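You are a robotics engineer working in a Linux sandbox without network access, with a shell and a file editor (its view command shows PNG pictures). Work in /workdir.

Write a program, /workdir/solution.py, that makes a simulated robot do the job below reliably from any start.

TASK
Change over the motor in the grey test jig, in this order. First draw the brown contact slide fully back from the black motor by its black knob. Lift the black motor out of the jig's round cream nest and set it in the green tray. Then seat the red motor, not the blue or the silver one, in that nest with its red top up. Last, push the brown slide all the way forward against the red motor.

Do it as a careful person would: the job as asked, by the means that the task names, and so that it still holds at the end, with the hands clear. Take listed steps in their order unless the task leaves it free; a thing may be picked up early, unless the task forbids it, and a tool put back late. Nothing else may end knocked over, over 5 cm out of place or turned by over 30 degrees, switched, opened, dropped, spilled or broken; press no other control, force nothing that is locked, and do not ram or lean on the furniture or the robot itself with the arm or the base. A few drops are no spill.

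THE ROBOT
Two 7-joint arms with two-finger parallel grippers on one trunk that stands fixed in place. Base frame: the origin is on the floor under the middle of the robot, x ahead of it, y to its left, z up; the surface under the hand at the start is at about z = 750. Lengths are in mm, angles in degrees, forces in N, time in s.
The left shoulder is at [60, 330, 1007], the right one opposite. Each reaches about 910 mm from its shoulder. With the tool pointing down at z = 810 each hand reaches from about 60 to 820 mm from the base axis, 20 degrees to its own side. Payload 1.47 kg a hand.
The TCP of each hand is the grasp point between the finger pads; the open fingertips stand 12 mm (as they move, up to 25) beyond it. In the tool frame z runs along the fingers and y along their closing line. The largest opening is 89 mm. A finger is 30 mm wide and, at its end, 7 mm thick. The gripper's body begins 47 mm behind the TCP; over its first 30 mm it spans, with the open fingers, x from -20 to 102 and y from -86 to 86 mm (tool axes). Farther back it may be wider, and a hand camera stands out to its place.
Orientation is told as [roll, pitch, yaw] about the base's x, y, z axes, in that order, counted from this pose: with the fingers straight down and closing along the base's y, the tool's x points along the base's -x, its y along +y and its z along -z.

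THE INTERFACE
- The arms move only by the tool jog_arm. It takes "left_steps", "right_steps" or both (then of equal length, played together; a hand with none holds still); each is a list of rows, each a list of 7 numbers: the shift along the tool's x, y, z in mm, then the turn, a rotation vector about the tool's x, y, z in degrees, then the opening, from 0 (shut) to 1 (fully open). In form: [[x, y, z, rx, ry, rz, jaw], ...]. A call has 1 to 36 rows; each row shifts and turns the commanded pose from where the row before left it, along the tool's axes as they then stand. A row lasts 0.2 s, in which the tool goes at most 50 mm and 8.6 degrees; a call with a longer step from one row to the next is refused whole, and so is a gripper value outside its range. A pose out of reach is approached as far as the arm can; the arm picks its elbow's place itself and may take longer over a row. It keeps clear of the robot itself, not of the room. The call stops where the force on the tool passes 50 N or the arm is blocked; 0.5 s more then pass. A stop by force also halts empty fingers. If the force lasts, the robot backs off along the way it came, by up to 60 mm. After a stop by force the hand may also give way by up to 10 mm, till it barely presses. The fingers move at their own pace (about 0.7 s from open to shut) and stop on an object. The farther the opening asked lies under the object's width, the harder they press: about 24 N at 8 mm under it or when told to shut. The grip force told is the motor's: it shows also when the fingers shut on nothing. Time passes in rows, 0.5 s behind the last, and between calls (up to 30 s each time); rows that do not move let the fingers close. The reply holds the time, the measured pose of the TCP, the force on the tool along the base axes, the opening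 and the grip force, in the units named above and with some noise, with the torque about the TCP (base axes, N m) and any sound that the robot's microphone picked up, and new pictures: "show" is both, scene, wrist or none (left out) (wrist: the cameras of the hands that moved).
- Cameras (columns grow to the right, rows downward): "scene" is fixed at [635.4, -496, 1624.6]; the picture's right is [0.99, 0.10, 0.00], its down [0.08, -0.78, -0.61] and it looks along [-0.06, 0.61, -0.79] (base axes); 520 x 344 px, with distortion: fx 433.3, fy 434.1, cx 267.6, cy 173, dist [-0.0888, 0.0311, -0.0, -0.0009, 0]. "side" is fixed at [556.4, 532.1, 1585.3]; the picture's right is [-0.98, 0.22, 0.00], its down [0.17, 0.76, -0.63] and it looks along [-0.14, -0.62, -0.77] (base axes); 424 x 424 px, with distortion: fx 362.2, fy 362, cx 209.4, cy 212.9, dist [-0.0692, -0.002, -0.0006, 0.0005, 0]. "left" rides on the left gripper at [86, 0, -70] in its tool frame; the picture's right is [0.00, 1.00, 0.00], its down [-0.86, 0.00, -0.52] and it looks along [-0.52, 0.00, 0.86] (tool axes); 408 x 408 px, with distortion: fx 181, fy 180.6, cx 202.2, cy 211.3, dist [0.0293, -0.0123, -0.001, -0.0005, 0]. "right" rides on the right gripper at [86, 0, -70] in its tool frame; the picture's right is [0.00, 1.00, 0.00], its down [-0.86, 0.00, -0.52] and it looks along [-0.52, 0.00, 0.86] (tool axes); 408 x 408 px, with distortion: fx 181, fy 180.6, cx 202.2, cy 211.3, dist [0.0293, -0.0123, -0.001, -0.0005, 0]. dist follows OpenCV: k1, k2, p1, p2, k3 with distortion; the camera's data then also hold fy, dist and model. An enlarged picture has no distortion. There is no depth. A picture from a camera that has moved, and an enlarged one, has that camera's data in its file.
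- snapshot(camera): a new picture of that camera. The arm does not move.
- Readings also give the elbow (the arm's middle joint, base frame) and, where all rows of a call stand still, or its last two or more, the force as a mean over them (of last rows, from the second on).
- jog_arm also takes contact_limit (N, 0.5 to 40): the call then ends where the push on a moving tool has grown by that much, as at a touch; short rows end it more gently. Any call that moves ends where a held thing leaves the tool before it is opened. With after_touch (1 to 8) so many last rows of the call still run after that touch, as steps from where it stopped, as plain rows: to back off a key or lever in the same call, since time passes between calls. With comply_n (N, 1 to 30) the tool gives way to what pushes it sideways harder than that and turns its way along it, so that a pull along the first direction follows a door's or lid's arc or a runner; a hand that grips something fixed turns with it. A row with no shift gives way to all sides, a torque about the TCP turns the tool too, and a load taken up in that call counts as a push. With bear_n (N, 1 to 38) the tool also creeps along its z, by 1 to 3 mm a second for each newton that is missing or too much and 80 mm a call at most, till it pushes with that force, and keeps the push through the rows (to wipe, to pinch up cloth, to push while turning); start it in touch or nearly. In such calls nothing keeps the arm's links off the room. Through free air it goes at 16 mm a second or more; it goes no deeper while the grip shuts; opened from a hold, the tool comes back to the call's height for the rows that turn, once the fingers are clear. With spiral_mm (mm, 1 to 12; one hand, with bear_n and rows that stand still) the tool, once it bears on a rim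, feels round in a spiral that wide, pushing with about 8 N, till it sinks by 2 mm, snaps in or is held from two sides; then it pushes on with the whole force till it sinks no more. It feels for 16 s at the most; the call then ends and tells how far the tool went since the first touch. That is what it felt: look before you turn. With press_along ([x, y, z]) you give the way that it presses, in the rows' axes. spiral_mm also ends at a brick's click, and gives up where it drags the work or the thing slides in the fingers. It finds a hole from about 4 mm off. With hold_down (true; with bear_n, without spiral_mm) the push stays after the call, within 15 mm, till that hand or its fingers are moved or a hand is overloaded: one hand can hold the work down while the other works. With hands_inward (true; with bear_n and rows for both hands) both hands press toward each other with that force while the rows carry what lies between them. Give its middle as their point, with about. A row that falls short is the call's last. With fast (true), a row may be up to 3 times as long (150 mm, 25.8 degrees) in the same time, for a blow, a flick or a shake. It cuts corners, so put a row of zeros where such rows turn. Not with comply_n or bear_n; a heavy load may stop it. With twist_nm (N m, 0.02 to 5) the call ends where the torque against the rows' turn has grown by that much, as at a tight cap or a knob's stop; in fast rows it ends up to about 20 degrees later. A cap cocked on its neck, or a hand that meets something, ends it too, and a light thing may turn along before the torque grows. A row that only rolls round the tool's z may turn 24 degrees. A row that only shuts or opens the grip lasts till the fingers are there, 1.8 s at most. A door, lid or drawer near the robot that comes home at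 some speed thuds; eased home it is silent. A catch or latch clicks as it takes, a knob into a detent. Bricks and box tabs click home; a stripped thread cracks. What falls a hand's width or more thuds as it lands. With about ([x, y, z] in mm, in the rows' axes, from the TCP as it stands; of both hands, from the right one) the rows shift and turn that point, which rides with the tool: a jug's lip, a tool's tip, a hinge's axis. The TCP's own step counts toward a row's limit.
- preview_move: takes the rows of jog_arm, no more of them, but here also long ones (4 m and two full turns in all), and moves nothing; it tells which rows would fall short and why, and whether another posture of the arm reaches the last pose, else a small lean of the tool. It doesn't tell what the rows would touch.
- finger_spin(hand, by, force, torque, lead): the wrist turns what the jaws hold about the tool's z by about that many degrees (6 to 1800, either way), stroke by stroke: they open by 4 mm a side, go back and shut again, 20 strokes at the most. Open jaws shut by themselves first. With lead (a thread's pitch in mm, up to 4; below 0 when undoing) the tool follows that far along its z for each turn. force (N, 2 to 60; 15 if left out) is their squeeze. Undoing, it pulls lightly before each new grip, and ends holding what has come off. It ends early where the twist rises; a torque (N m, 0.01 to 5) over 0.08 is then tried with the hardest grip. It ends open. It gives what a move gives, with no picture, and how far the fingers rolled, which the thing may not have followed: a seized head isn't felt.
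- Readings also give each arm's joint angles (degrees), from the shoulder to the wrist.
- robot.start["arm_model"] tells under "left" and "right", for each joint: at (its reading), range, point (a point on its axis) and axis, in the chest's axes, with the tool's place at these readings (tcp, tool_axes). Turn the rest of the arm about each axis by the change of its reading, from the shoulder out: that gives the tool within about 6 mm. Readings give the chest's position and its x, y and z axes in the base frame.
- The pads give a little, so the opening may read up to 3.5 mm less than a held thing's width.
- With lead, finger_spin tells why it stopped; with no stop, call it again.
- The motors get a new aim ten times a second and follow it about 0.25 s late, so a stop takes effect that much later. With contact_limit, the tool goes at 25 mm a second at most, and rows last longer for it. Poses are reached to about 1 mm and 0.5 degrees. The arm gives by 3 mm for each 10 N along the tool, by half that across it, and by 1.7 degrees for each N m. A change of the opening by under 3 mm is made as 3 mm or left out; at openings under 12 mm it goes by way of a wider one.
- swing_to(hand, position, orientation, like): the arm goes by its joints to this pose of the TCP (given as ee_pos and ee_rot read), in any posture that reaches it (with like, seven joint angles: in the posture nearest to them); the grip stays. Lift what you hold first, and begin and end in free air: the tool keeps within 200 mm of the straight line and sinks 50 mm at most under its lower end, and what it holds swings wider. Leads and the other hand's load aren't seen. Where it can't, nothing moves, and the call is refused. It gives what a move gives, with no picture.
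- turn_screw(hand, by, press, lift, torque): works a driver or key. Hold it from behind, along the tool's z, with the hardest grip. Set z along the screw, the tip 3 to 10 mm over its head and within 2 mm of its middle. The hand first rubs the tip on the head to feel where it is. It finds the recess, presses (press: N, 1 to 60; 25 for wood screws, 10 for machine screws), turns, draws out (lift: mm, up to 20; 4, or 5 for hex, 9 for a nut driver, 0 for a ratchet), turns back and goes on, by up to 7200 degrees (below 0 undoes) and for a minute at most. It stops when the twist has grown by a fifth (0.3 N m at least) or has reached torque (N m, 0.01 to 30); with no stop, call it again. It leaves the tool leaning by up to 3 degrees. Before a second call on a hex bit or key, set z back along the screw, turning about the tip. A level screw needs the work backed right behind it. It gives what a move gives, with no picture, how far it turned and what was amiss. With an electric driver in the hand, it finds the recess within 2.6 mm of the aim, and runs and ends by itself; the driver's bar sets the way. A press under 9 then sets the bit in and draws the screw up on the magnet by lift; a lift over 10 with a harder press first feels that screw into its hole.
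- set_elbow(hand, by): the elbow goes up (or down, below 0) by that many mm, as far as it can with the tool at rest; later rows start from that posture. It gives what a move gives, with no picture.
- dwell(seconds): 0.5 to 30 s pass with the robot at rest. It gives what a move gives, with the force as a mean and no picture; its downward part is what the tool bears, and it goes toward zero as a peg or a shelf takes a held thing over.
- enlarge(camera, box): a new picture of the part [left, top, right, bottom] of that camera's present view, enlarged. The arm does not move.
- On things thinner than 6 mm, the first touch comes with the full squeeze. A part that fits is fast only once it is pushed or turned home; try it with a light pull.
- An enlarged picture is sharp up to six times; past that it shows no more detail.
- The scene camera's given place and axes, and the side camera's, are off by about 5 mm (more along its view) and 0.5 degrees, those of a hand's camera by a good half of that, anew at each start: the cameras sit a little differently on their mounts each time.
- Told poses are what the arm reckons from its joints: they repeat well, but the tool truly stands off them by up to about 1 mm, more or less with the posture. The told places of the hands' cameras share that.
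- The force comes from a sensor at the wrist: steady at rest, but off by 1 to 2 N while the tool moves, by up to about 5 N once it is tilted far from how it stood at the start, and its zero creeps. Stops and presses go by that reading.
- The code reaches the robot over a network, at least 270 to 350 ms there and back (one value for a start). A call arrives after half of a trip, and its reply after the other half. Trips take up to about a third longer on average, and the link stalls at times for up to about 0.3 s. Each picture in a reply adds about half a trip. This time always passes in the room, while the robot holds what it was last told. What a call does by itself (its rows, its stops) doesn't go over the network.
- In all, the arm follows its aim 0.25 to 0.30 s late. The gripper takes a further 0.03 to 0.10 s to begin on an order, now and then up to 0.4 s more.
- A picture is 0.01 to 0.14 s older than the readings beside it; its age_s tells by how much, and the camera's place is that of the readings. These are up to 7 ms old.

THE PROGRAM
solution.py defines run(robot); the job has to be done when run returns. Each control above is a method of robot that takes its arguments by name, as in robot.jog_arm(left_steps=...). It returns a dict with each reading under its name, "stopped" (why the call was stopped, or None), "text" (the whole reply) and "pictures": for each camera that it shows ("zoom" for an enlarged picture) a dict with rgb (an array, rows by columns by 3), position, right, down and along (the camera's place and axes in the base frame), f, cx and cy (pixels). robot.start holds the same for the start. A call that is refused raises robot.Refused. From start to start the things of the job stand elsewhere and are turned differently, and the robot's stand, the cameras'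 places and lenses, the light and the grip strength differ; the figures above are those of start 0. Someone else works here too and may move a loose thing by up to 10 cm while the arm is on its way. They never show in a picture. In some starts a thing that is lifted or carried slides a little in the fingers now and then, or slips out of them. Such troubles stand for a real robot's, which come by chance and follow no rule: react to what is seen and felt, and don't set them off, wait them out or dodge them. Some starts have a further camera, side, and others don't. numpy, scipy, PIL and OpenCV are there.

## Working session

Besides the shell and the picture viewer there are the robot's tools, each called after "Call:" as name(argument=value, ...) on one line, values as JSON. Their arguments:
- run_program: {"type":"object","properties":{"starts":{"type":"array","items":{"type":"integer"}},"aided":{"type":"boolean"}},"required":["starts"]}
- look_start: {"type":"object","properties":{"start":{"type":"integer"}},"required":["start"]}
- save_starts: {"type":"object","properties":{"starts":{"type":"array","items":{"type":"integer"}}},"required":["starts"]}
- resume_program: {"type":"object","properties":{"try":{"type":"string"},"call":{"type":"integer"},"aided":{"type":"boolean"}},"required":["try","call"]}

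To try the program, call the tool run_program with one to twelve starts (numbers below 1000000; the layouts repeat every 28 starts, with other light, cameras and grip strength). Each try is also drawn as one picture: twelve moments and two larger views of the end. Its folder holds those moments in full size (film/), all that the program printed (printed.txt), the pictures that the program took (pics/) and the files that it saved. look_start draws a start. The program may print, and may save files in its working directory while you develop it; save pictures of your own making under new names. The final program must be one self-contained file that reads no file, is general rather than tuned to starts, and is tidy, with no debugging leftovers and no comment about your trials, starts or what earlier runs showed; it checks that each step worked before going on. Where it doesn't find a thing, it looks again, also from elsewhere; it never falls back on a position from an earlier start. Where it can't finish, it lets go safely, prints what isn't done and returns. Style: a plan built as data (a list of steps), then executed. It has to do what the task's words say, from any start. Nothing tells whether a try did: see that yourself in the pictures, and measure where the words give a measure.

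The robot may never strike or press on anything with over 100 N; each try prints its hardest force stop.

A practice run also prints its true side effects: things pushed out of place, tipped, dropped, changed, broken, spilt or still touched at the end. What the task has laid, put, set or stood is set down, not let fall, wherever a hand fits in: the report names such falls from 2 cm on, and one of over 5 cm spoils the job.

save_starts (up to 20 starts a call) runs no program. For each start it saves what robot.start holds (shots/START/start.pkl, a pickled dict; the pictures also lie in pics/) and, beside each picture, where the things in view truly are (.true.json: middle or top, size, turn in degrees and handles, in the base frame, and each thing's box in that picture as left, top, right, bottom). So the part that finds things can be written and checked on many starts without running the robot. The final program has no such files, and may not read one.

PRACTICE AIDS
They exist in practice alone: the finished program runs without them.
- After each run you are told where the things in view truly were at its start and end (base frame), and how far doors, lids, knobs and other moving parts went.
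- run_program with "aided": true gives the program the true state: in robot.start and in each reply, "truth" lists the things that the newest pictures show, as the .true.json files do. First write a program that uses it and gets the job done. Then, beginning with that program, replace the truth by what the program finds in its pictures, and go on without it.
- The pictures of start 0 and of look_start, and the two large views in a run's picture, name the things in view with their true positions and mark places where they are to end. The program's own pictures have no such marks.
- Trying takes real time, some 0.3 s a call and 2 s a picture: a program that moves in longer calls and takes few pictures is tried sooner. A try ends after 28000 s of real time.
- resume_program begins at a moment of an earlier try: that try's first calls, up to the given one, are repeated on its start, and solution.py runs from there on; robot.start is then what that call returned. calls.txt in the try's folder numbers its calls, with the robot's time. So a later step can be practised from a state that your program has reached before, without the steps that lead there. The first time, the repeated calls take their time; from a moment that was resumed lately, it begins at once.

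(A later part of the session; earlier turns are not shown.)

```bash
cd /workdir && ls && ls runs src dev && wc -l src/* && cat src/a_geom.py
```

```text
dev
pics
runs
shots
solution.py
src
start0
dev:
cam.py
e1.py
e2.py
e3.py
lib.py
m.png
m2.png
mont.py
p1.py
p2.py
summ.py
summ2.py
t1.py
t2.py
v1.py

runs:
003_start4
004_start0
005_start9
006_start0
006_start1
006_start2
006_start3
006_start4
006_start5

src:
a_geom.py
b_view.py
c_find.py
  209 src/a_geom.py
  191 src/b_view.py
  206 src/c_find.py
  606 total
"""Change over the motor in the test jig.

The right hand works the contact slide by its knob. The left hand looks and
carries the motors; it leans forward for the black one, so that it reaches the
green tray and stays under the shelf. Things are found by colour and measured by
fitting their outlines to the left hand camera's pictures.
Lengths are in mm, angles in degrees, forces in N.
"""
from dataclasses import dataclass
from itertools import islice

import cv2
import numpy as np
from scipy import ndimage
from scipy.spatial.transform import Rotation

UP = np.array([0.0, 0.0, 1.0])
BENCH_Z = 750.0
FULL_GAP = 88.9

# Motor: heights count from its foot, along its axis.
MOTOR_R = 17.5
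STATOR_TOP = 9.0
CAP_FOOT = 25.0
MOTOR_TOP = 30.0
SHAFT_TOP = 40.0
LEAD_HEIGHT = 6.5
LEAD_REACH = 55.0

# Jig: the origin is the middle of the nest's floor, y is the slide's way forward.
BENCH_LEVEL = -47.0
DECK_LEVEL = -12.0
RING_TOP = 5.0
RING_R = 28.0
NEST_R = 20.0
SLIDE_TRAVEL = 36.0
KNOB_Y = -52.0
KNOB_R = 9.0
KNOB_TOP = 53.5
BLOCK_TOP = 22.0
BLOCK_Y = -49.5
DECK = (-152.0, 84.0, -222.0, 82.0, DECK_LEVEL)      # x from, x to, y from, y to, top
RAIL = (-15.0, 15.0, -128.0, -29.0, 3.0)
DISPLAY = (18.0, 84.0, -222.0, -130.0, 88.0)
DIAL = (-105.0, -160.0, 36.0, 18.0)                  # x, y, radius, top
CABLE = np.array([[93, -144, -38], [169, -141, -24], [195, -126, 86], [203, -77, 253],
                  [209, -50, 372]], float)
SPARE_SPOT = np.array([-88.0, 10.0, DECK_LEVEL])     # free deck, to take a new grip on

# The free room about the jig: goods are stacked to both sides, and a shelf hangs over the back.
FREE_WIDTH = (-330.0, 285.0)
STACK_LEVEL = 60.0
SHELF_FRONT = 195.0
SHELF_LEVEL = 385.0

# Green tray: half sizes, and heights over the bench.
TRAY_HALF = np.array([97.0, 92.0])
TRAY_WALL = 4.0
TRAY_FLOOR = 4.0
TRAY_RIM = 14.0


class Failed(Exception):
    """A step could not be done."""


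# ---------------------------------------------------------------- geometry

def unit(v):
    return np.asarray(v, float) / np.linalg.norm(v)


def heading(angle):
    """The level direction at this angle from the base's x."""
    return np.array([np.cos(np.radians(angle)), np.sin(np.radians(angle)), 0.0])


def azimuth(v):
    return float(np.degrees(np.arctan2(v[1], v[0])))


def wrap(angle):
    return (angle + 180.0) % 360.0 - 180.0


def turned(rotvec):
    return Rotation.from_rotvec(rotvec, degrees=True).as_matrix()


def angle_between(a, b):
    return float(np.degrees(np.arccos(np.clip(unit(a) @ unit(b), -1.0, 1.0))))


@dataclass(frozen=True)
class Frame:
    """A place p with axes R (columns)."""
    p: np.ndarray
    R: np.ndarray

    def world(self, points):
        return np.asarray(points, float) @ self.R.T + self.p

    def local(self, points):
        return (np.asarray(points, float) - self.p) @ self.R

    def then(self, other):
        return Frame(self.world(other.p), self.R @ other.R)

    def inverse(self):
        return Frame(-self.p @ self.R, self.R.T)

    def shifted(self, by):
        return Frame(self.p + by, self.R)

    def turned_about(self, point, rotvec):
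        turn = turned(rotvec)
        return Frame(point + turn @ (self.p - point), turn @ self.R)


def level_frame(place, yaw):
    return Frame(np.asarray(place, float), turned(yaw * UP))


def lathe(*profile, n=48):
    """Points of a round body about z, from (radius, height) pairs."""
    a = np.linspace(0.0, 2.0 * np.pi, n, endpoint=False)
    return np.vstack([np.c_[r * np.cos(a), r * np.sin(a), np.full(n, z)] for r, z in profile])


def corners(low, high):
    return np.array([[x, y, z] for x in (low[0], high[0]) for y in (low[1], high[1])
                     for z in (low[2], high[2])], float)


def loft(*sections):
    """Corner points of rectangles (x0, x1, y0, y1, z), four in turn for each."""
    return np.array([[[x0, y0, z], [x1, y0, z], [x1, y1, z], [x0, y1, z]]
                     for x0, x1, y0, y1, z in sections], float)


def fingertip(gap):
    """How far the fingertips stand beyond the TCP; the fingers swing on 55 mm links."""
    return float(np.sqrt(55.0 ** 2 - (gap / 2 - 9.0) ** 2) - 30.0)


def hand_parts(gap):
    """The convex parts of a hand in its tool frame: fingers, links and body first."""
    g, t = gap / 2, fingertip(gap)
    finger = loft((-15, 15, g, g + 7, t), (-15, 15, g, g + 11, t - 22), (-15, 15, g, g + 17, t - 46))
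    link = loft((-15, 15, g + 4, g + 24, t - 44), (-17, 17, g + 6, g + 40, t - 66),
                (-17, 17, 15, 55, -95))
    body = loft((-22, 22, -42, 42, -47), (-35, 35, -55, 55, -75))
    camera = loft((70, 102, -16, 16, -60), (80, 116, -16, 16, -95))
    wrist = loft((-35, 35, -55, 55, -75), (-68, 45, -60, 60, -105), (-68, 45, -55, 55, -150),
                 (-52, 52, -52, 52, -300))
    mirror = np.array([1.0, -1.0, 1.0])
    return [finger, finger * mirror, link, link * mirror, body, camera, wrist]


def hand_points(gap):
    """Points all over a hand's skin, closest on the fingers."""
    points = []
    for i, part in enumerate(hand_parts(gap)):
        for near, far in zip(part, part[1:]):
            rings = np.linspace(near, far, 2 + int(abs(far[0, 2] - near[0, 2]) / (5 if i < 2 else 14)))
            points.append(np.linspace(rings, np.roll(rings, 1, axis=1), 7).reshape(-1, 3))
    return np.vstack(points)


def tool_axes(yaw, lean=(0.0, 0.0, 0.0)):
    """Fingers down and turned by yaw, then leant by a level rotation vector."""
    return turned(lean) @ turned(yaw * UP) @ np.diag([-1.0, 1.0, -1.0])


def lean_toward(direction, angle):
    """The lean that points the fingers toward a level direction."""
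    return angle * np.cross(heading(direction), UP)


def yaw_and_lean(axes):
    """The inverse of tool_axes; the yaw is counted the way the wrist can turn."""
    pivot = np.cross(-UP, axes[:, 2])
    lean = pivot / max(np.linalg.norm(pivot), 1e-9) * angle_between(-UP, axes[:, 2])
    return (azimuth(-turned(-lean) @ axes[:, 0]) + 45.0) % 360.0 - 45.0, lean


def between(start, goal, step, turn):
    """Tool poses from after start up to goal, at most step and turn apart."""
    (yaw0, lean0), (yaw1, lean1) = yaw_and_lean(start.R), yaw_and_lean(goal.R)
    sweep = 1.1 * np.hypot(yaw1 - yaw0, np.linalg.norm(lean1 - lean0))
    count = int(max(np.linalg.norm(goal.p - start.p) / step, sweep / turn)) + 1
    return [Frame(start.p + t * (goal.p - start.p),
                  tool_axes(yaw0 + t * (yaw1 - yaw0), lean0 + t * (lean1 - lean0)))
            for t in np.arange(1, count + 1) / count]


MOTOR_BODY = lathe((MOTOR_R, 0.0), (MOTOR_R, MOTOR_TOP - 1.0), (MOTOR_R - 1.0, MOTOR_TOP))
MOTOR_CAP = lathe((MOTOR_R, CAP_FOOT), (MOTOR_R, MOTOR_TOP - 1.0), (MOTOR_R - 1.0, MOTOR_TOP))
MOTOR_SHAFT = lathe((3.0, MOTOR_TOP), (3.0, SHAFT_TOP), n=8)
MOTOR_LEADS = np.array([[x, side * y, z] for x, y in ((MOTOR_R, 4.0), (LEAD_REACH, 11.0))
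                        for side in (-1, 1) for z in (LEAD_HEIGHT - 3.0, LEAD_HEIGHT + 2.0)])
MOTOR_MIDDLE = np.array([0.0, 0.0, MOTOR_TOP / 2])
MOTOR_POINTS = np.vstack([lathe((MOTOR_R, 0.0), (8.0, 0.0), (MOTOR_R, MOTOR_TOP), n=16), MOTOR_SHAFT,
                          *np.linspace(MOTOR_LEADS[:4], MOTOR_LEADS[4:], 6)])
BLOCK = corners((-16.0, BLOCK_Y - 17.5, 3.0), (16.0, BLOCK_Y + 17.5, BLOCK_TOP))
RING = lathe((RING_R, DECK_LEVEL), (RING_R, RING_TOP))
KNOB = lathe((KNOB_R, BLOCK_TOP), (KNOB_R, KNOB_TOP), n=24) + [0.0, KNOB_Y, 0.0]
PINS = corners((-6.0, -32.0, 5.0), (6.0, -MOTOR_R, 11.0))
```

```bash
cd /workdir && cat src/b_view.py
```

```text
# ---------------------------------------------------------------- pictures

class Camera:
    """The left hand's camera: its place on the tool, its mounting error and its colour cast."""

    def __init__(self, picture, tool):
        self.on_tool = tool.inverse().then(self.told(picture))
        self.error = np.zeros(6)
        self.gains = np.ones(3, np.float32)

    @staticmethod
    def told(picture):
        axes = np.array([picture["right"], picture["down"], picture["along"]], float).T
        return Frame(np.array(picture["position"], float), axes)

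    def mount(self):
        return Frame(self.error[:3], turned(self.error[3:]))


def ramp(value, low, high):
    return np.clip((value - low) / (high - low), 0.0, 1.0)


# How much a pixel looks like each thing, from about 0 to about 1.
LOOKS = {
    "black": lambda r, g, b: np.exp(-np.maximum(g, b) / 70.0),
    "grey": lambda r, g, b: np.exp(-r / 110.0),
    "red": lambda r, g, b: ramp((r - g - 2.0 * np.maximum(g - b, 0.0)) / (r + 25.0), 0.05, 0.55),
    "blue": lambda r, g, b: ramp((b - np.maximum(r, g)) / (b + 25.0), 0.05, 0.45),
    "silver": lambda r, g, b: ramp(np.minimum(r, b), 50.0, 170.0),
    "brown": lambda r, g, b: ramp((r - b) / (r + 25.0), 0.0, 0.55),
    "cream": lambda r, g, b: 0.7 * np.log(r + g + 20.0) + 4.0 * (np.minimum(r, g) - b) / (g + 25.0),
    "green": lambda r, g, b: ramp((g - 0.35 * r - 0.65 * b) / (g + 8.0), 0.1, 0.4),
}


class View:
    """One picture of the hand's camera."""

    def __init__(self, picture, camera, gap):
        self.camera, self.told = camera, Camera.told(picture)
        self.rgb = cv2.GaussianBlur(np.asarray(picture["rgb"], np.float32), (0, 0), 0.8)
        self.f = np.array([picture["f"], picture.get("fy", picture["f"])])
        self.centre = np.array([picture["cx"], picture["cy"]])
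        self.dist = np.asarray(picture.get("dist", np.zeros(5)), float)
        self.looks = {}
        tool = self.told.then(camera.on_tool.inverse())
        self.free = 1 - self.cover([tool.world(part.reshape(-1, 3)) for part in hand_parts(gap)[:5]],
                                   0.035 * self.f[0])

    @property
    def eye(self):
        return self.told.then(self.camera.mount())

    def project(self, points):
        q = self.eye.local(points)
        depth = np.maximum(q[..., 2], 1.0)
        x, y = q[..., 0] / depth, q[..., 1] / depth
        k1, k2, p1, p2, k3 = self.dist
        r2 = np.minimum(x * x + y * y, 3.0)
        k = 1.0 + r2 * (k1 + r2 * (k2 + r2 * k3))
        return np.stack([x * k + 2 * p1 * x * y + p2 * (r2 + 2 * x * x),
                         y * k + 2 * p2 * x * y + p1 * (r2 + 2 * y * y)], -1) * self.f + self.centre

    def scale(self, point):
        """Pixels to the millimetre at a point."""
        return self.f[0] / max(self.eye.local(point)[2], 1.0)

    def look(self, name):
        if name not in self.looks:
            channels = np.moveaxis(self.rgb * self.camera.gains, -1, 0)
            self.looks[name] = LOOKS[name](*channels).astype(np.float32)
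        return self.looks[name]

    def cover(self, shapes, margin):
        """1 where these convex shapes are, with a margin in pixels."""
        mask = np.zeros(self.rgb.shape[:2], np.uint8)
        for shape in shapes:
            hull = cv2.convexHull(np.clip(self.project(shape), -9000, 9000).round().astype(np.int32))
            cv2.fillConvexPoly(mask, hull, 1)
            cv2.polylines(mask, [hull], True, 1, 2 * int(margin) + 1)
        return mask

    def sample(self, name, points):
        """A look's value at points in the room, and whether each of them is in sight."""
        pixels = self.project(points)
        return read(self.look(name), pixels), read(self.free, pixels, 0) > 0


def read(image, pixels, order=1):
    return ndimage.map_coordinates(image, [pixels[..., 1], pixels[..., 0]], order=order)


def plan_grid(centre, half, step):
    """A level square of points about a centre."""
    ticks = np.arange(-half, half + step / 2, step)
    x, y = np.meshgrid(ticks, ticks, indexing="ij")
    return np.stack([x, y, np.zeros_like(x)], -1) + centre


# ---------------------------------------------------------------- outline fitting

@dataclass
class Part:
    """A convex shape in the room. With no look it only hides the parts listed before it."""
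    points: np.ndarray
    look: str = None
    above: float = -np.inf


@dataclass
class Edges:
    """Picture edges found along a part's outline; mix makes outline points of the part's points."""
    view: View
    part: int
    mix: np.ndarray
    normals: np.ndarray
    pixels: np.ndarray
    scale: float
    searched: int

    def misses(self, parts):
        at = self.view.project(self.mix @ parts[self.part].points)
        return ((at - self.pixels) * self.normals).sum(1) / self.scale


def find_edges(view, parts, index, reach, count=64):
    """Search across a part's outline, reach mm either way, for where its look ends."""
    part = parts[index]
    pixels = view.project(part.points)
    scale = view.scale(part.points.mean(0))
    hull = cv2.convexHull(pixels.astype(np.float32), returnPoints=False).ravel()
    after = np.roll(hull, -1)
    sides = pixels[after] - pixels[hull]
    lengths = np.linalg.norm(sides, axis=1) + 1e-9
    ends = np.cumsum(lengths)
    along = (np.arange(count) + 0.5) / count * ends[-1]
    side = np.searchsorted(ends, along)
    share = (ends[side] - along) / lengths[side]
    mix = np.zeros((count, len(pixels)))
    mix[np.arange(count), hull[side]] = share
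    mix[np.arange(count), after[side]] += 1.0 - share
    points = mix @ part.points
    at = view.project(points)
    normals = sides[side][:, ::-1] * [1.0, -1.0] / lengths[side, None]
    normals *= np.sign(((at - pixels.mean(0)) * normals).sum(1))[:, None]

    free = view.free & ~view.cover([p.points for p in parts[index + 1:]], 1.0 + scale)
    seen = (read(free, at, 0) > 0) & (points[:, 2] > part.above)
    span = np.clip(reach * scale, 2.0, 60.0)
    offsets = np.linspace(-span, span, 2 * int(4 * span) + 1)
    probes = at[:, None] + offsets[:, None] * normals[:, None]
    inner, outer = probes - 1.2 * normals[:, None], probes + 1.2 * normals[:, None]
    fall = read(view.look(part.look), inner) - read(view.look(part.look), outer)
    fall *= read(view.free, inner, 0) * read(view.free, outer, 0)
    best = (fall * (1.0 - 0.5 * (offsets / span) ** 2)).argmax(1)
    found = seen & (fall[np.arange(count), best] > 0.06)
    return Edges(view, index, mix[found], normals[found], probes[np.arange(count), best][found],
                 scale, int(seen.sum()))


def fit_outlines(views, model, spread, reaches):
    """Adjust the numbers of model(numbers), from zero, till its parts' outlines lie on edges.

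    spread tells how far each number may be expected to move. Returns the numbers
    and the share of the outlines that the pictures bear out.
    """
    spread = np.asarray(spread, float)
    numbers = np.zeros(len(spread))

    def misses(trial):
        shapes = model(trial)
        return np.concatenate([e.misses(shapes) for e in edges])

    for reach in reaches:
        parts = model(numbers)
        edges = [find_edges(view, parts, i, reach) for view in views
                 for i, part in enumerate(parts) if part.look]
        miss = misses(numbers)
        slopes = np.stack([misses(numbers + nudge) - miss for nudge in np.diag(spread) / 100], 1) * 100
        slack, change = reach / 4, np.zeros(len(spread))
        for width in (3.0, 2.0, 1.0, 1.0):
            weight = 0.25 / (slack ** 2 + ((miss + slopes @ change) / width) ** 2)
            change = -np.linalg.solve(slopes.T * weight @ slopes + np.eye(len(spread)),
                                      slopes.T @ (weight * miss) + numbers / spread)
        numbers = numbers + change * spread
    parts = model(numbers)
    hits = sum((np.abs(e.misses(parts)) < max(0.8, 1.5 / e.scale)).sum() for e in edges)
    return numbers, hits / max(sum(e.searched for e in edges), 16 * len(views))
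```

```bash
cd /workdir && cat src/c_find.py
```

```text
# ---------------------------------------------------------------- finding things

def ring_mean(values, seen, step, outer, inner=0.0):
    """About each cell of a plan, the mean over a disc or ring, and the share of it in sight."""
    radius = np.linalg.norm(plan_grid(0.0, step * np.ceil(outer / step), step), axis=-1)
    kernel = ((radius <= outer) & (radius >= inner)).astype(np.float32)
    total, share = (cv2.filter2D(layer.astype(np.float32), -1, kernel / kernel.sum(),
                                 borderType=cv2.BORDER_CONSTANT) for layer in (values * seen, seen))
    return total / np.maximum(share, 1e-3), share


def blob_scores(views, look, grid, step):
    """How much a motor-sized thing of this look stands out at each cell of a plan, in all views."""
    scores, weights = [], []
    for view in views:
        values, seen = view.sample(look, grid)
        inside, share = ring_mean(values, seen, step, 15.0)
        scores.append(inside - ring_mean(values, seen, step, 33.0, 24.0)[0])
        weights.append(share > 0.8)
    scores, weights = np.array(scores), np.array(weights)
    mean = (scores * weights).sum(0) / np.maximum(weights.sum(0), 1)
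    least = np.where(weights, scores, mean).min(0)
    return (mean + least) / 2 * np.minimum(weights.sum(0) / min(len(views), 2), 1.0)


def peaks(scores, grid, least, apart=30.0):
    """The (score, place) of the best cells, best first."""
    scores = scores.copy()
    while scores.max() > least:
        cell = np.unravel_index(scores.argmax(), scores.shape)
        yield float(scores[cell]), grid[cell]
        scores[np.linalg.norm((grid - grid[cell])[..., :2], axis=-1) < apart] = -np.inf


def spot_jig(view):
    """Rough places of the jig: a brown block with a cream ring beside it."""
    nest_z = BENCH_Z - BENCH_LEVEL
    grid = plan_grid(view.eye.p * [1, 1, 0] + [100.0, 0.0, nest_z + BLOCK_TOP], 330.0, 2.0)
    values, seen = view.sample("brown", grid)
    values = np.maximum(values - view.sample("red", grid)[0], 0.0)
    for _, block in islice(peaks(ring_mean(values * seen, np.ones_like(seen), 2.0, 20.0)[0], grid, 0.2), 2):
        near = plan_grid(block + (RING_TOP - BLOCK_TOP) * UP, 100.0, 1.0)
        cream, visible = view.sample("cream", near)
        cream = np.clip(cream - np.median(cream[visible]), 0.0, 0.4) * (view.sample("brown", near)[0] < 0.5)
        score = ring_mean(cream, visible, 1.0, RING_R, NEST_R)[0] - ring_mean(cream, visible, 1.0, 38.0, 31.0)[0]
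        score *= np.abs(np.linalg.norm((near - block)[..., :2], axis=-1) + BLOCK_Y) < 12.0
        for _, ring in islice(peaks(score, near, 0.04), 1):
            yield level_frame(ring - RING_TOP * UP, azimuth(ring - block) - 90.0)


def motor_parts(motor, colour, above=-np.inf):
    """A motor's parts; with no colour it only hides other things."""
    parts = [Part(motor.world(MOTOR_BODY), colour and "black", above)]
    if colour == "red":
        parts.append(Part(motor.world(MOTOR_CAP), "red"))
    return parts


def jig_parts(jig, drawn):
    """The ring, and the slide drawn back by so much."""
    slide = jig.shifted(-drawn * jig.R[:, 1])
    return [Part(jig.world(RING), "cream", jig.p[2]), Part(slide.world(PINS)),
            Part(slide.world(BLOCK), "brown"), Part(slide.world(KNOB), "grey")]


def seat_of(jig):
    """A motor's place in the nest, with its contact pads toward the slide."""
    return jig.then(level_frame(np.zeros(3), 180.0))


def fit_jig(views, rough):
    """Measure the jig and, from views at different turns of the hand, the camera's mounting error."""
    def placed(x):
        return level_frame(rough.p + x[6:9], azimuth(rough.R[:, 0]) + x[9])

    def model(x):
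        views[0].camera.error = x[:6]
        motor = seat_of(placed(x)).shifted([x[11], x[12], 0.0])
        return [*jig_parts(placed(x), x[10]), *motor_parts(motor, "black", motor.p[2] + STATOR_TOP),
                Part(motor.world(MOTOR_LEADS))]

    numbers, quality = fit_outlines(views, model, [3, 3, 5, 0.3, 0.3, 0.3, 10, 10, 3, 10, 1, 0.5, 0.5],
                                    (14, 12, 9, 7, 5, 3, 2, 1.5, 1.5))
    return placed(numbers), quality


def fit_slide(view, jig):
    """How far the slide is drawn back, and how well that fits."""
    def fit(guess):
        numbers, quality = fit_outlines(
            [view], lambda x: [*jig_parts(jig.shifted([x[1], x[2], 0.0]), guess + x[0]),
                               *motor_parts(seat_of(jig), None)], [10, 0.5, 0.5], (9, 6, 3, 1.5))
        return guess + numbers[0], quality

    return max(map(fit, np.linspace(0.0, SLIDE_TRAVEL, 4)), key=lambda result: result[1])


def fit_motor(views, guess, colour, spread, reaches):
    """Shift a motor (three numbers) and tip it (two) onto its outline."""
    def placed(x):
        return guess.turned_about(guess.world(MOTOR_MIDDLE), guess.R[:, :2] @ x[3:]).shifted(x[:3])

    upright = guess.R[2, 2] > 0.97
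    above = guess.p[2] + STATOR_TOP if upright else -np.inf
    numbers, quality = fit_outlines(views, lambda x: motor_parts(placed(x), colour, above), spread, reaches)
    return placed(numbers), quality


def fit_held_motor(view, tool, held, colour):
    """A motor's place in the tool frame, after it may have slid or pivoted between the pads."""
    def placed(x):
        return held.turned_about(held.world(MOTOR_MIDDLE), [0.0, x[3], 0.0]).shifted(x[:3])

    numbers, quality = fit_outlines([view], lambda x: motor_parts(tool.then(placed(x)), colour),
                                    [4, 0.5, 4, 4], (9, 6, 4, 2, 1.5, 1.5))
    return placed(numbers), quality


def find_leads(views, motor):
    """The motor turned so that its x runs along the red lead, and how plain that lead is."""
    angles = np.arange(0.0, 360.0, 1.5)
    spokes = np.array([heading(a) for a in angles])[:, None] * np.linspace(23.0, 48.0, 10)[:, None]
    points = motor.world(spokes + LEAD_HEIGHT * UP)
    red, count = 0.0, 4.0
    for view in views:
        pixels, scale = view.project(points), view.scale(motor.p)
        seen = read(view.free & ~view.cover([motor.world(MOTOR_BODY)], 2.0 * scale), pixels, 0)
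        wide = ndimage.maximum_filter(view.look("red"), int(1.5 * scale) + 1)
        red, count = red + (read(wide, pixels) * seen).sum(1), count + seen.sum(1)
    score = ndimage.gaussian_filter1d(red / count, 1.5, mode="wrap")
    return motor.then(level_frame(np.zeros(3), angles[score.argmax()])), float(score.max())


def cap_colour(views, motor):
    """Which of the four motors this is, by the colour of its top's edge."""
    rim = lathe((MOTOR_R - 1.0, MOTOR_TOP - 1.5))
    normals = (rim * [1, 1, 0] / MOTOR_R + UP) @ motor.R.T
    points = motor.world(rim)
    means = {}
    for look in ("red", "blue", "silver"):
        values = []
        for view in views:
            value, seen = view.sample(look, points)
            toward = view.eye.p - points
            values += list(value[seen & ((normals * toward).sum(1) > 0.5 * np.linalg.norm(toward, axis=1))])
        means[look] = np.median(values) if values else 0.0
    best = max(means, key=means.get)
    return best if means[best] > 0.3 else "black"


def motor_at(middle, axis):
    turn = Rotation.align_vectors([axis], [UP])[0].as_matrix()
    return Frame(middle - turn @ MOTOR_MIDDLE, turn)


def measure_motor(views, middle, colour):
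    """The pose of the motor near this place, standing or fallen, or None."""
    motor, quality = fit_motor(views, motor_at(middle, UP), colour, [8, 8, 3, 3, 3], (10, 7, 4, 2, 1.5))
    motor, lead = find_leads(views, motor)
    if quality > 0.8 and lead > 0.35 and cap_colour(views, motor) == colour:
        return motor
    grids = np.array([plan_grid(middle + rise * UP, 50.0, 2.0) for rise in (-6.0, 0.0, 6.0, 12.0)])
    scores = np.array([blob_scores(views, "black", grid, 2.0) for grid in grids])
    scores *= np.linalg.norm(grids - middle, axis=-1) < 22.0
    middle = grids[np.unravel_index(scores.argmax(), scores.shape)]
    axes = [UP, *(heading(a) for a in range(0, 180, 30)), *(heading(a) + 1.5 * UP for a in range(0, 360, 60))]
    best, best_score = None, 0.0
    for axis in axes:
        body = fit_motor(views, motor_at(middle, unit(axis)), "black", [6, 6, 6, 20, 20], (9, 6, 4, 2.5))[0]
        for way in (1.0, -1.0):
            motor, quality = fit_motor(views, motor_at(body.world(MOTOR_MIDDLE), way * body.R[:, 2]), colour,
                                       [3, 3, 3, 10, 10], (3, 2, 1.5))
            motor, lead = find_leads(views, motor)
            score = quality + 0.4 * lead
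            if quality > 0.55 and score > best_score and cap_colour(views, motor) == colour:
                best, best_score = motor, score
    return best


def measure_tray(view):
    """The green tray's place on the bench, or None."""
    step = 4.0
    grid = plan_grid(view.eye.p * [1, 1, 0] + (BENCH_Z + TRAY_RIM) * UP, 440.0, step)
    green, seen = view.sample("green", grid)
    threshold = (np.median(green[seen]) + ring_mean(green * seen, np.ones_like(seen), step, 30.0)[0].max()) / 2
    votes = (np.sign(green - threshold) * seen).astype(np.float32)
    cells = plan_grid(0.0, 160.0, step)
    best_score, rough = 0.0, None
    for yaw in range(0, 180, 5):
        beyond = (np.abs(level_frame(np.zeros(3), yaw).local(cells)[..., :2]) - TRAY_HALF).max(-1)
        pattern = np.where(beyond < 0.0, 1.0, np.where(beyond < 16.0, -1.0, 0.0)).astype(np.float32)
        scores = cv2.filter2D(votes, -1, pattern / np.abs(pattern).sum(), borderType=cv2.BORDER_CONSTANT)
        for best_score, place in islice(peaks(scores, grid, max(best_score, 0.25)), 1):
            rough = level_frame(place - TRAY_RIM * UP, yaw)
    if rough is None:
        return None
    box = corners((*-TRAY_HALF, 0.0), (*TRAY_HALF, TRAY_RIM))

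    def placed(x):
        return rough.then(level_frame([x[0], x[1], 0.0], x[2]))

    numbers, quality = fit_outlines([view], lambda x: [Part(placed(x).world(box), "green")],
                                    [6, 6, 4], (10, 6, 4))
    return placed(numbers) if quality > 0.4 else None
```

```bash
cd /workdir && cat dev/lib.py dev/e3.py dev/p1.py dev/p2.py
```

```text
import numpy as np, cv2, pickle
from scipy.spatial.transform import Rotation as Rot
R0=np.diag([-1.,1.,-1.])
def rot_of(rpy): return Rot.from_euler('xyz',rpy,degrees=True).as_matrix()@R0
def rpy_of(R): return Rot.from_matrix(R@R0.T).as_euler('xyz',degrees=True)
def ori(yaw,tilt=0):
    # tilt>0: fingers point toward the camera's side
    return rot_of([0,tilt,yaw])
class Arm:
    def __init__(s,robot,hand,st):
        s.r=robot; s.h=hand; s.st=st; s.cp=s.pos; s.cR=s.R; s.jaw=min(1,s.st['last'][hand+'_finger_gap']/88.9)
    @property
    def pos(s): return np.array(s.st['last'][s.h+'_ee_pos'])
    @property
    def R(s): return rot_of(s.st['last'][s.h+'_ee_rot'])
    def rows(s,way,step=35,turn=8):
        p,R=s.cp,s.cR; rows=[]
        for q,Q in way:
            q=p if q is None else np.array(q,float); Q=R if Q is None else Q
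            rv=Rot.from_matrix(R.T@Q).as_rotvec()
            n=int(max(1,np.ceil(np.linalg.norm(q-p)/step),np.ceil(np.degrees(np.linalg.norm(rv))/turn)))
            for i in range(n):
                rows.append([*(R.T@(q-p)/n),*np.degrees(rv/n),s.jaw]); R=R@Rot.from_rotvec(rv/n).as_matrix()
            p=q
        return [[float(v) for v in r] for r in rows]
    def play(s,rows,tag='',**k):
        for i in range(0,len(rows),36):
            r=s.r.jog_arm(**{s.h+'_steps':rows[i:i+36]},**k); s.st['last']=r
            for w in rows[i:i+36]:
                s.cp=s.cp+s.cR@w[:3]; s.cR=s.cR@Rot.from_rotvec(w[3:6],degrees=True).as_matrix()
            if r['stopped']:
                s.cp,s.cR=s.pos,s.R; break
        h=s.h
        if tag or r['stopped']: print(tag,h,'t',r['clock'],r[h+'_ee_pos'],r[h+'_ee_rot'],'F',r[h+'_force'],'gap',r[h+'_finger_gap'],r[h+'_finger_force'],'stop',(r['stopped'] or '')[:70])
        return r
    def go(s,q=None,Q=None,step=35,turn=8,tag='',**k): return s.play(s.rows([(q,Q)],step,turn),tag,**k)
    def grip(s,mm,**k):
        s.jaw=mm/88.9
        return s.play([[0,0,0,0,0,0,s.jaw]],'grip',**k)
def things(r,name): return [t for t in (r['truth']['things'] if isinstance(r['truth'],dict) else r['truth']) if name in t['name']]
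import json
def run(robot):
    st={'last':robot.start}; L=Arm(robot,'left',st); Rr=Arm(robot,'right',st)
    log=[]
    def keep(tag,r):
        log.append(dict(tag=tag,pics=r['pictures'],truth=r.get('truth'),gap=st['last']['left_finger_gap']))
        pickle.dump(log,open('log.pkl','wb')); return r
    def zoom(tag,P,rad):
        c=robot.start['pictures']['left']; X=L.R.T@(np.array(P)-L.pos)-[86,0,-70]
        x,y,z=X[1],X@[-.856,0,-.517],X@[-.517,0,.856]
        u,v,h=c['cx']+c['f']*x/z,c['cy']+c['f']*y/z,c['f']*rad/z
        return keep(tag,robot.enlarge(camera='left',box=[int(np.clip(t,0,407)) for t in (u-h,v-h,u+h,v+h)]))
    n=np.array(things(robot.start,'nest')[0]['top'])
    k=n+[0,-52,57]
    Rr.go([330,-380,1050],ori(0))
    keep('survey',L.go([540,0,980],ori(0),show='wrist'))
    m=n+[0,-25,20]
    L.go(n+[15,-20,95],ori(0)); zoom('v1',m,70)
    L.go(n+[0,-5,100],ori(70,20)); zoom('v2',m,70)
    L.go(n+[-20,0,100],ori(140,40)); zoom('v3',m,70)
    L.go([420,230,1000],ori(140,20))
    Rr.jaw=40/88.9
    Rr.go(k+[0,0,50],ori(-15)); Rr.go(k,ori(-15),step=10)
    Rr.grip(5); Rr.go(k+[0,-44,0],step=2,contact_limit=12,tag='pull')
    Rr.grip(36); Rr.go(Rr.pos+[0,0,80],step=15); Rr.go([330,-380,1050],ori(0))
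    r=keep('tray',L.go(n+[110,70,130],ori(160,45),show='wrist'))
    tr=np.array([t for t in things(r,'tested motor tray') if 'top' in t][0]['top'])
    az=-45; O=ori(180+az,40); u=np.array([np.cos(np.radians(az)),np.sin(np.radians(az)),0])
    g=n+[0,0,36]-7*u
    L.jaw=60/88.9
    L.go(g+[0,0,45],O); zoom('back',n+[0,-40,20],80); L.go(g,O,step=10,contact_limit=10); L.grip(20)
    r=L.go(g+[0,0,14],O,step=4,contact_limit=25); zoom('heldb',n+[0,0,34],50)
    v=tr-[60,330,754]; az2=np.degrees(np.arctan2(v[1],v[0])); u2=v/np.linalg.norm(v); O2=ori(180+az2,40)
    p=np.array([60,330,790])+min(850,np.linalg.norm(v)-7)*u2
    if not r['stopped']: r=L.go(p+[0,0,40],O2,step=15)
    if not r['stopped']:
        keep('overtray',robot.snapshot(camera='left')); zoom('heldb2',L.pos+[0,0,-15],50)
        L.go(p+[0,0,-5],O2,step=3,contact_limit=4,tag='down')
        L.grip(55)
        keep('set',L.go(p+[0,0,60]-30*u2,O2,step=10,show='wrist'))
    else:
        L.jaw=1; keep('lost',L.go(L.pos+[-40,20,70],show='wrist'))
    L.jaw=1
    L.go(g+[0,0,50],O); zoom('e1',n,45)
    L.go(n+[0,10,100],ori(70,10)); L.go(n+[15,0,85],ori(0,0)); zoom('e2',n,45)
    r=keep('reds',L.go(n+[-60,150,140],ori(0),show='wrist'))
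    def redpos(r,old):
        c=[np.array(t['centre']) for t in things(r,'rotor')]
        c=[q for q in c if min(np.linalg.norm(q-n-d) for d in ([-43,222,-23],[-41,159,-23]))>3]
        return min(c,key=lambda q:np.linalg.norm(q-old))+[0,0,15]
    red=redpos(r,n+[-130,163,0])
    L.go(red+[0,0,60],ori(60,20)); r=zoom('r1',red+[0,0,-15],65); red=redpos(r,red)
    L.go(red+[0,0,45],ori(0)); r=zoom('r2',red+[0,0,-15],65); red=redpos(r,red); print('red',red-n)
    L.jaw=55/88.9; L.go(red+[0,0,45],ori(0))
    L.go(red,ori(0),step=8,contact_limit=10); L.grip(20); zoom('heldr',L.pos+[0,0,-15],50)
    r=L.go(red+[0,0,57],ori(0),step=10)
    if not r['stopped']: r=L.go(n+[0,0,49],ori(0),step=15)
    if not r['stopped']:
        zoom('heldr2',L.pos+[0,0,-15],50)
        L.go(n+[0,0,28],ori(0),step=2,contact_limit=5,tag='seat')
        L.grip(55); L.jaw=1; L.go(n+[0,0,90],ori(0),step=15); zoom('seated',n+[0,0,15],65)
    else:
        L.jaw=1; keep('lostr',L.go(L.pos+[0,0,70],show='wrist'))
    L.go([400,230,1050],ori(0))
import pickle,glob
exec(open('src/a_geom.py').read()+open('src/b_view.py').read())
def tool_of(s,h='left'): return Frame(np.array(s[h+'_ee_pos']),Rotation.from_euler('xyz',s[h+'_ee_rot'],degrees=True).as_matrix()@np.diag([-1.,1,-1]))
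def draw(v,parts,S=1.5,mask=True):
    im=cv2.resize((255*(np.clip(v.rgb,0,255)[...,::-1]/255)**.7).astype(np.uint8),None,fx=S,fy=S)
    for p in parts:
        h=cv2.convexHull((((v.project(p.points)+.5)*S-.5)*16).astype(np.int32)); cv2.polylines(im,[h],True,(0,255,0) if p.look else (255,128,0),1,cv2.LINE_AA,4)
    if mask:
        cs,_=cv2.findContours(cv2.resize(1-v.free,None,fx=S,fy=S),0,1); cv2.drawContours(im,cs,-1,(255,0,255),1)
    return im
def loadrun(d):
    s=pickle.load(open('shots/%s/start.pkl'%d.split('start')[1],'rb')); cam=Camera(s['pictures']['left'],tool_of(s))
    log={e['tag']:e for e in pickle.load(open(d+'/log.pkl','rb'))}
    V={t:View(list(e['pics'].values())[0],cam,e['gap']) for t,e in log.items()}
    T=log['survey']['truth']; T=T['things'] if isinstance(T,dict) else T
    return cam,V,log,np.array([t for t in T if 'nest' in t['name']][0]['top'])
if __name__=='__main__':
  np.set_printoptions(precision=2,suppress=True,linewidth=200)
  for d in sorted(glob.glob('runs/006_*')):
    cam,V,log,n=loadrun(d)
    def model(x):
        cam.error=x[:6]; J=level_frame(n,0); D=x[6:]
        return [Part(J.world(lathe((RING_R+D[0],-12),(RING_R+D[0],5+D[1]))),'cream',n[2]+2),Part(J.world(corners((-15-D[2],-67+D[3],-6+D[10]),(15+D[2],-33+D[4],22+D[5]))),'brown'),
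          Part(J.world(lathe((9+D[6],22),(9+D[6],52+D[7]))+[0,-52,0]),'grey'),Part(J.world(lathe((17.5+D[8],0),(17.5+D[8],30+D[9]),(16.5+D[8],31+D[9]))),'black',n[2]+10),Part(J.world(PINS)),Part(level_frame(n,180).world(MOTOR_LEADS))]
    x,q=fit_outlines([V['v1'],V['v2'],V['v3']],model,[3]*3+[.3]*3+[3]*11,(8,6,4,2,1.2,1.2))
    print(x,q)
    if d.endswith('2'):
        ims=[draw(V[t],model(x),1.2) for t in ('v1','v2','v3')]+[draw(V['overtray'],[Part(V['overtray'].told.then(cam.on_tool.inverse()).world(p.reshape(-1,3))) for p in hand_parts(35)[:5]],1.2)]
  s=pickle.load(open('shots/1/start.pkl','rb')); cam=Camera(s['pictures']['left'],tool_of(s)); im2=[]
  for k,nm in ((1,'side'),(6,'side'),(7,'scene')):
    s=pickle.load(open('shots/%d/start.pkl'%k,'rb')); v=View(s['pictures'][nm],cam,89); T=tool_of(s,'right'); c=(v.project(T.world([10,0,-80]))*3).astype(int)
    im=draw(v,[Part(T.world(p.reshape(-1,3))) for p in hand_parts(89)],3,False); im2.append(cv2.getRectSubPix(im,(490,490),tuple(map(float,c))))
  im2.append(draw(V['tray'],[],1.2))
  cv2.imwrite('dev/m.png',np.vstack([np.hstack(ims),np.hstack(im2)]))
import time
exec(open('dev/p1.py').read().split("if __name__")[0]); exec(open('src/c_find.py').read())
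np.set_printoptions(precision=1,suppress=True,linewidth=200)
def tru(e,name):
    T=e['truth']; T=T['things'] if isinstance(T,dict) else T
    return [t for t in T if t['name']==name]
def mot(m,n): return 'None' if m is None else '%s tilt %.1f lead %.0f'%(m.p-n,angle_between(m.R[:,2],UP),azimuth(m.R[:,0]))
if __name__=='__main__':
 for d in sorted(glob.glob('runs/006_*')):
    cam,V,log,n=loadrun(d); t0=time.time()
    r=list(spot_jig(V['survey'])); J,q=fit_jig([V['v1'],V['v2'],V['v3']],r[0])
    print(d,len(r),r[0].p-n,'%.0f'%azimuth(r[0].R[:,0]),'fit',J.p-n,'%.1f q %.2f'%(azimuth(J.R[:,0]),q),cam.error,'slide %.1f %.2f'%fit_slide(V['back'],J),'%.1f %.2f'%fit_slide(V['v1'],J))
    tr=tru(log['tray'],'tested motor tray')[0]; o=[]
    for t in ('tray','overtray','set'):
        T=measure_tray(V[t]); o.append('None' if T is None else '%s %.0f'%((T.p-tr['top'])[:2],wrap(2*(azimuth(T.R[:,0])-tr['yaw']))/2))
    F=level_frame(np.array(tr['top'])-[0,0,4],tr['yaw'])
    x,q=fit_outlines([V['tray'],V['overtray'],V['set'],V['survey']],lambda x:[Part(F.world(corners((*(-TRAY_HALF-x[:2]),0),(*(TRAY_HALF+x[:2]),TRAY_RIM+x[2]))),'green')],[5,5,5],(10,6,4,3))
    print('   tray',o,x,'%.2f'%q,'black',mot(measure_motor([V['v1'],V['v2'],V['v3']],n+[2,2,15],'black'),n),'red',mot(measure_motor([V['r1'],V['r2']],n+[-128,165,-28],'red'),n+[-130,163,-43]))
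    o=[]
    for t in ('heldr','heldr2'):
        tool=V[t].told.then(cam.on_tool.inverse()); h,q=fit_held_motor(V[t],tool,Frame(np.array([0,0,35.]),np.diag([1.,-1,-1])),'red'); o.append('%s %.1f q%.2f (tcp %s)'%(h.p,np.degrees(h.R[0,2]),q,tool.p-n))
    print('   held',o,'%.1fs'%(time.time()-t0), np.median(V['survey'].rgb[tuple(V['survey'].project(n+[[-100,y,-12] for y in range(-60,60,10)]).astype(int).T[::-1])],0))
```

```bash
cd /workdir && ls runs/006_start2 runs/006_start2/pics runs/005_start9/pics && cat dev/mont.py && python3 dev/mont.py dev/m.png 4 1 $(ls runs/006_start2/pics/*.png | head -12)
```

```text
runs/005_start9/pics:
000_left.json
000_left.png
000_right.json
000_right.png
000_scene.json
000_scene.png
000_side.json
000_side.png
004_right.json
004_right.png
004_scene.json
004_scene.png
022_right.json
022_right.png
023_side.json
023_side.png
028_left.json
028_left.png
028_scene.json
028_scene.png
029_left.json
029_left.png
029_scene.json
029_scene.png
030_left.json
030_left.png
031_zoom.json
031_zoom.png
032_left.json
032_left.png
032_scene.json
032_scene.png
041_left.json
041_left.png
041_scene.json
041_scene.png
044_left.json
044_left.png
044_scene.json
044_scene.png
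045_left.json
045_left.png
045_scene.json
045_scene.png
046_left.json
046_left.png
046_scene.json
046_scene.png
047_left.json
047_left.png
047_scene.json
047_scene.png
048_zoom.json
048_zoom.png
050_left.json
050_left.png
050_scene.json
050_scene.png
051_zoom.json
051_zoom.png
053_left.json
053_left.png
056_left.json
056_left.png
058_left.json
058_left.png
058_scene.json
058_scene.png
059_zoom.json
059_zoom.png
060_left.json
060_left.png
060_scene.json
060_scene.png
062_left.json
062_left.png
068_right.json
068_right.png
068_scene.json
068_scene.png
087_right.json
087_right.png
087_scene.json
087_scene.png

runs/006_start2:
calls.txt
film
film.png
log.pkl
pics
printed.txt
solution.py

runs/006_start2/pics:
000_left.json
000_left.png
000_right.json
000_right.png
000_scene.json
000_scene.png
000_side.json
000_side.png
002_left.json
002_left.png
005_zoom.json
005_zoom.png
007_zoom.json
007_zoom.png
010_zoom.json
010_zoom.png
022_left.json
022_left.png
025_zoom.json
025_zoom.png
030_zoom.json
030_zoom.png
032_left.json
032_left.png
034_zoom.json
034_zoom.png
038_left.json
038_left.png
040_zoom.json
040_zoom.png
044_zoom.json
044_zoom.png
045_left.json
045_left.png
048_zoom.json
048_zoom.png
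051_zoom.json
051_zoom.png
056_zoom.json
056_zoom.png
060_zoom.json
060_zoom.png
065_zoom.json
065_zoom.png
import sys,cv2,numpy as np
out=sys.argv[1]; cols=int(sys.argv[2]); sc=float(sys.argv[3]); fs=sys.argv[4:]
ims=[cv2.imread(f) for f in fs]
h=max(i.shape[0] for i in ims); w=max(i.shape[1] for i in ims)
rows=(len(ims)+cols-1)//cols
M=np.zeros((rows*h,cols*w,3),np.uint8)
for k,i in enumerate(ims):
    M[k//cols*h:k//cols*h+i.shape[0],k%cols*w:k%cols*w+i.shape[1]]=i
M=cv2.resize(M,None,fx=sc,fy=sc,interpolation=cv2.INTER_CUBIC if sc>1 else cv2.INTER_AREA)
for k,f in enumerate(fs):
    cv2.putText(M,f[-28:],(int(k%cols*w*sc)+2,int(k//cols*h*sc)+12),0,0.4,(0,255,255),1)
cv2.imwrite(out,M)
```

View /workdir/start0/pics/000_scene.png

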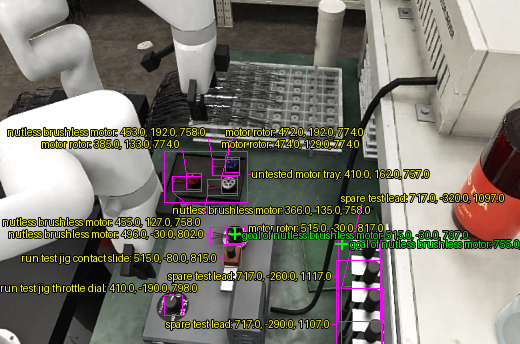

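```bash
cd /workdir && P=runs/006_start2/pics; python3 dev/mont.py dev/m.png 4 1 $P/002_left.png $P/005_zoom.png $P/007_zoom.png $P/010_zoom.png $P/022_left.png $P/025_zoom.png $P/030_zoom.png $P/038_left.png $P/048_zoom.png $P/051_zoom.png $P/060_zoom.png $P/065_zoom.png
```

```text
(no output)
```

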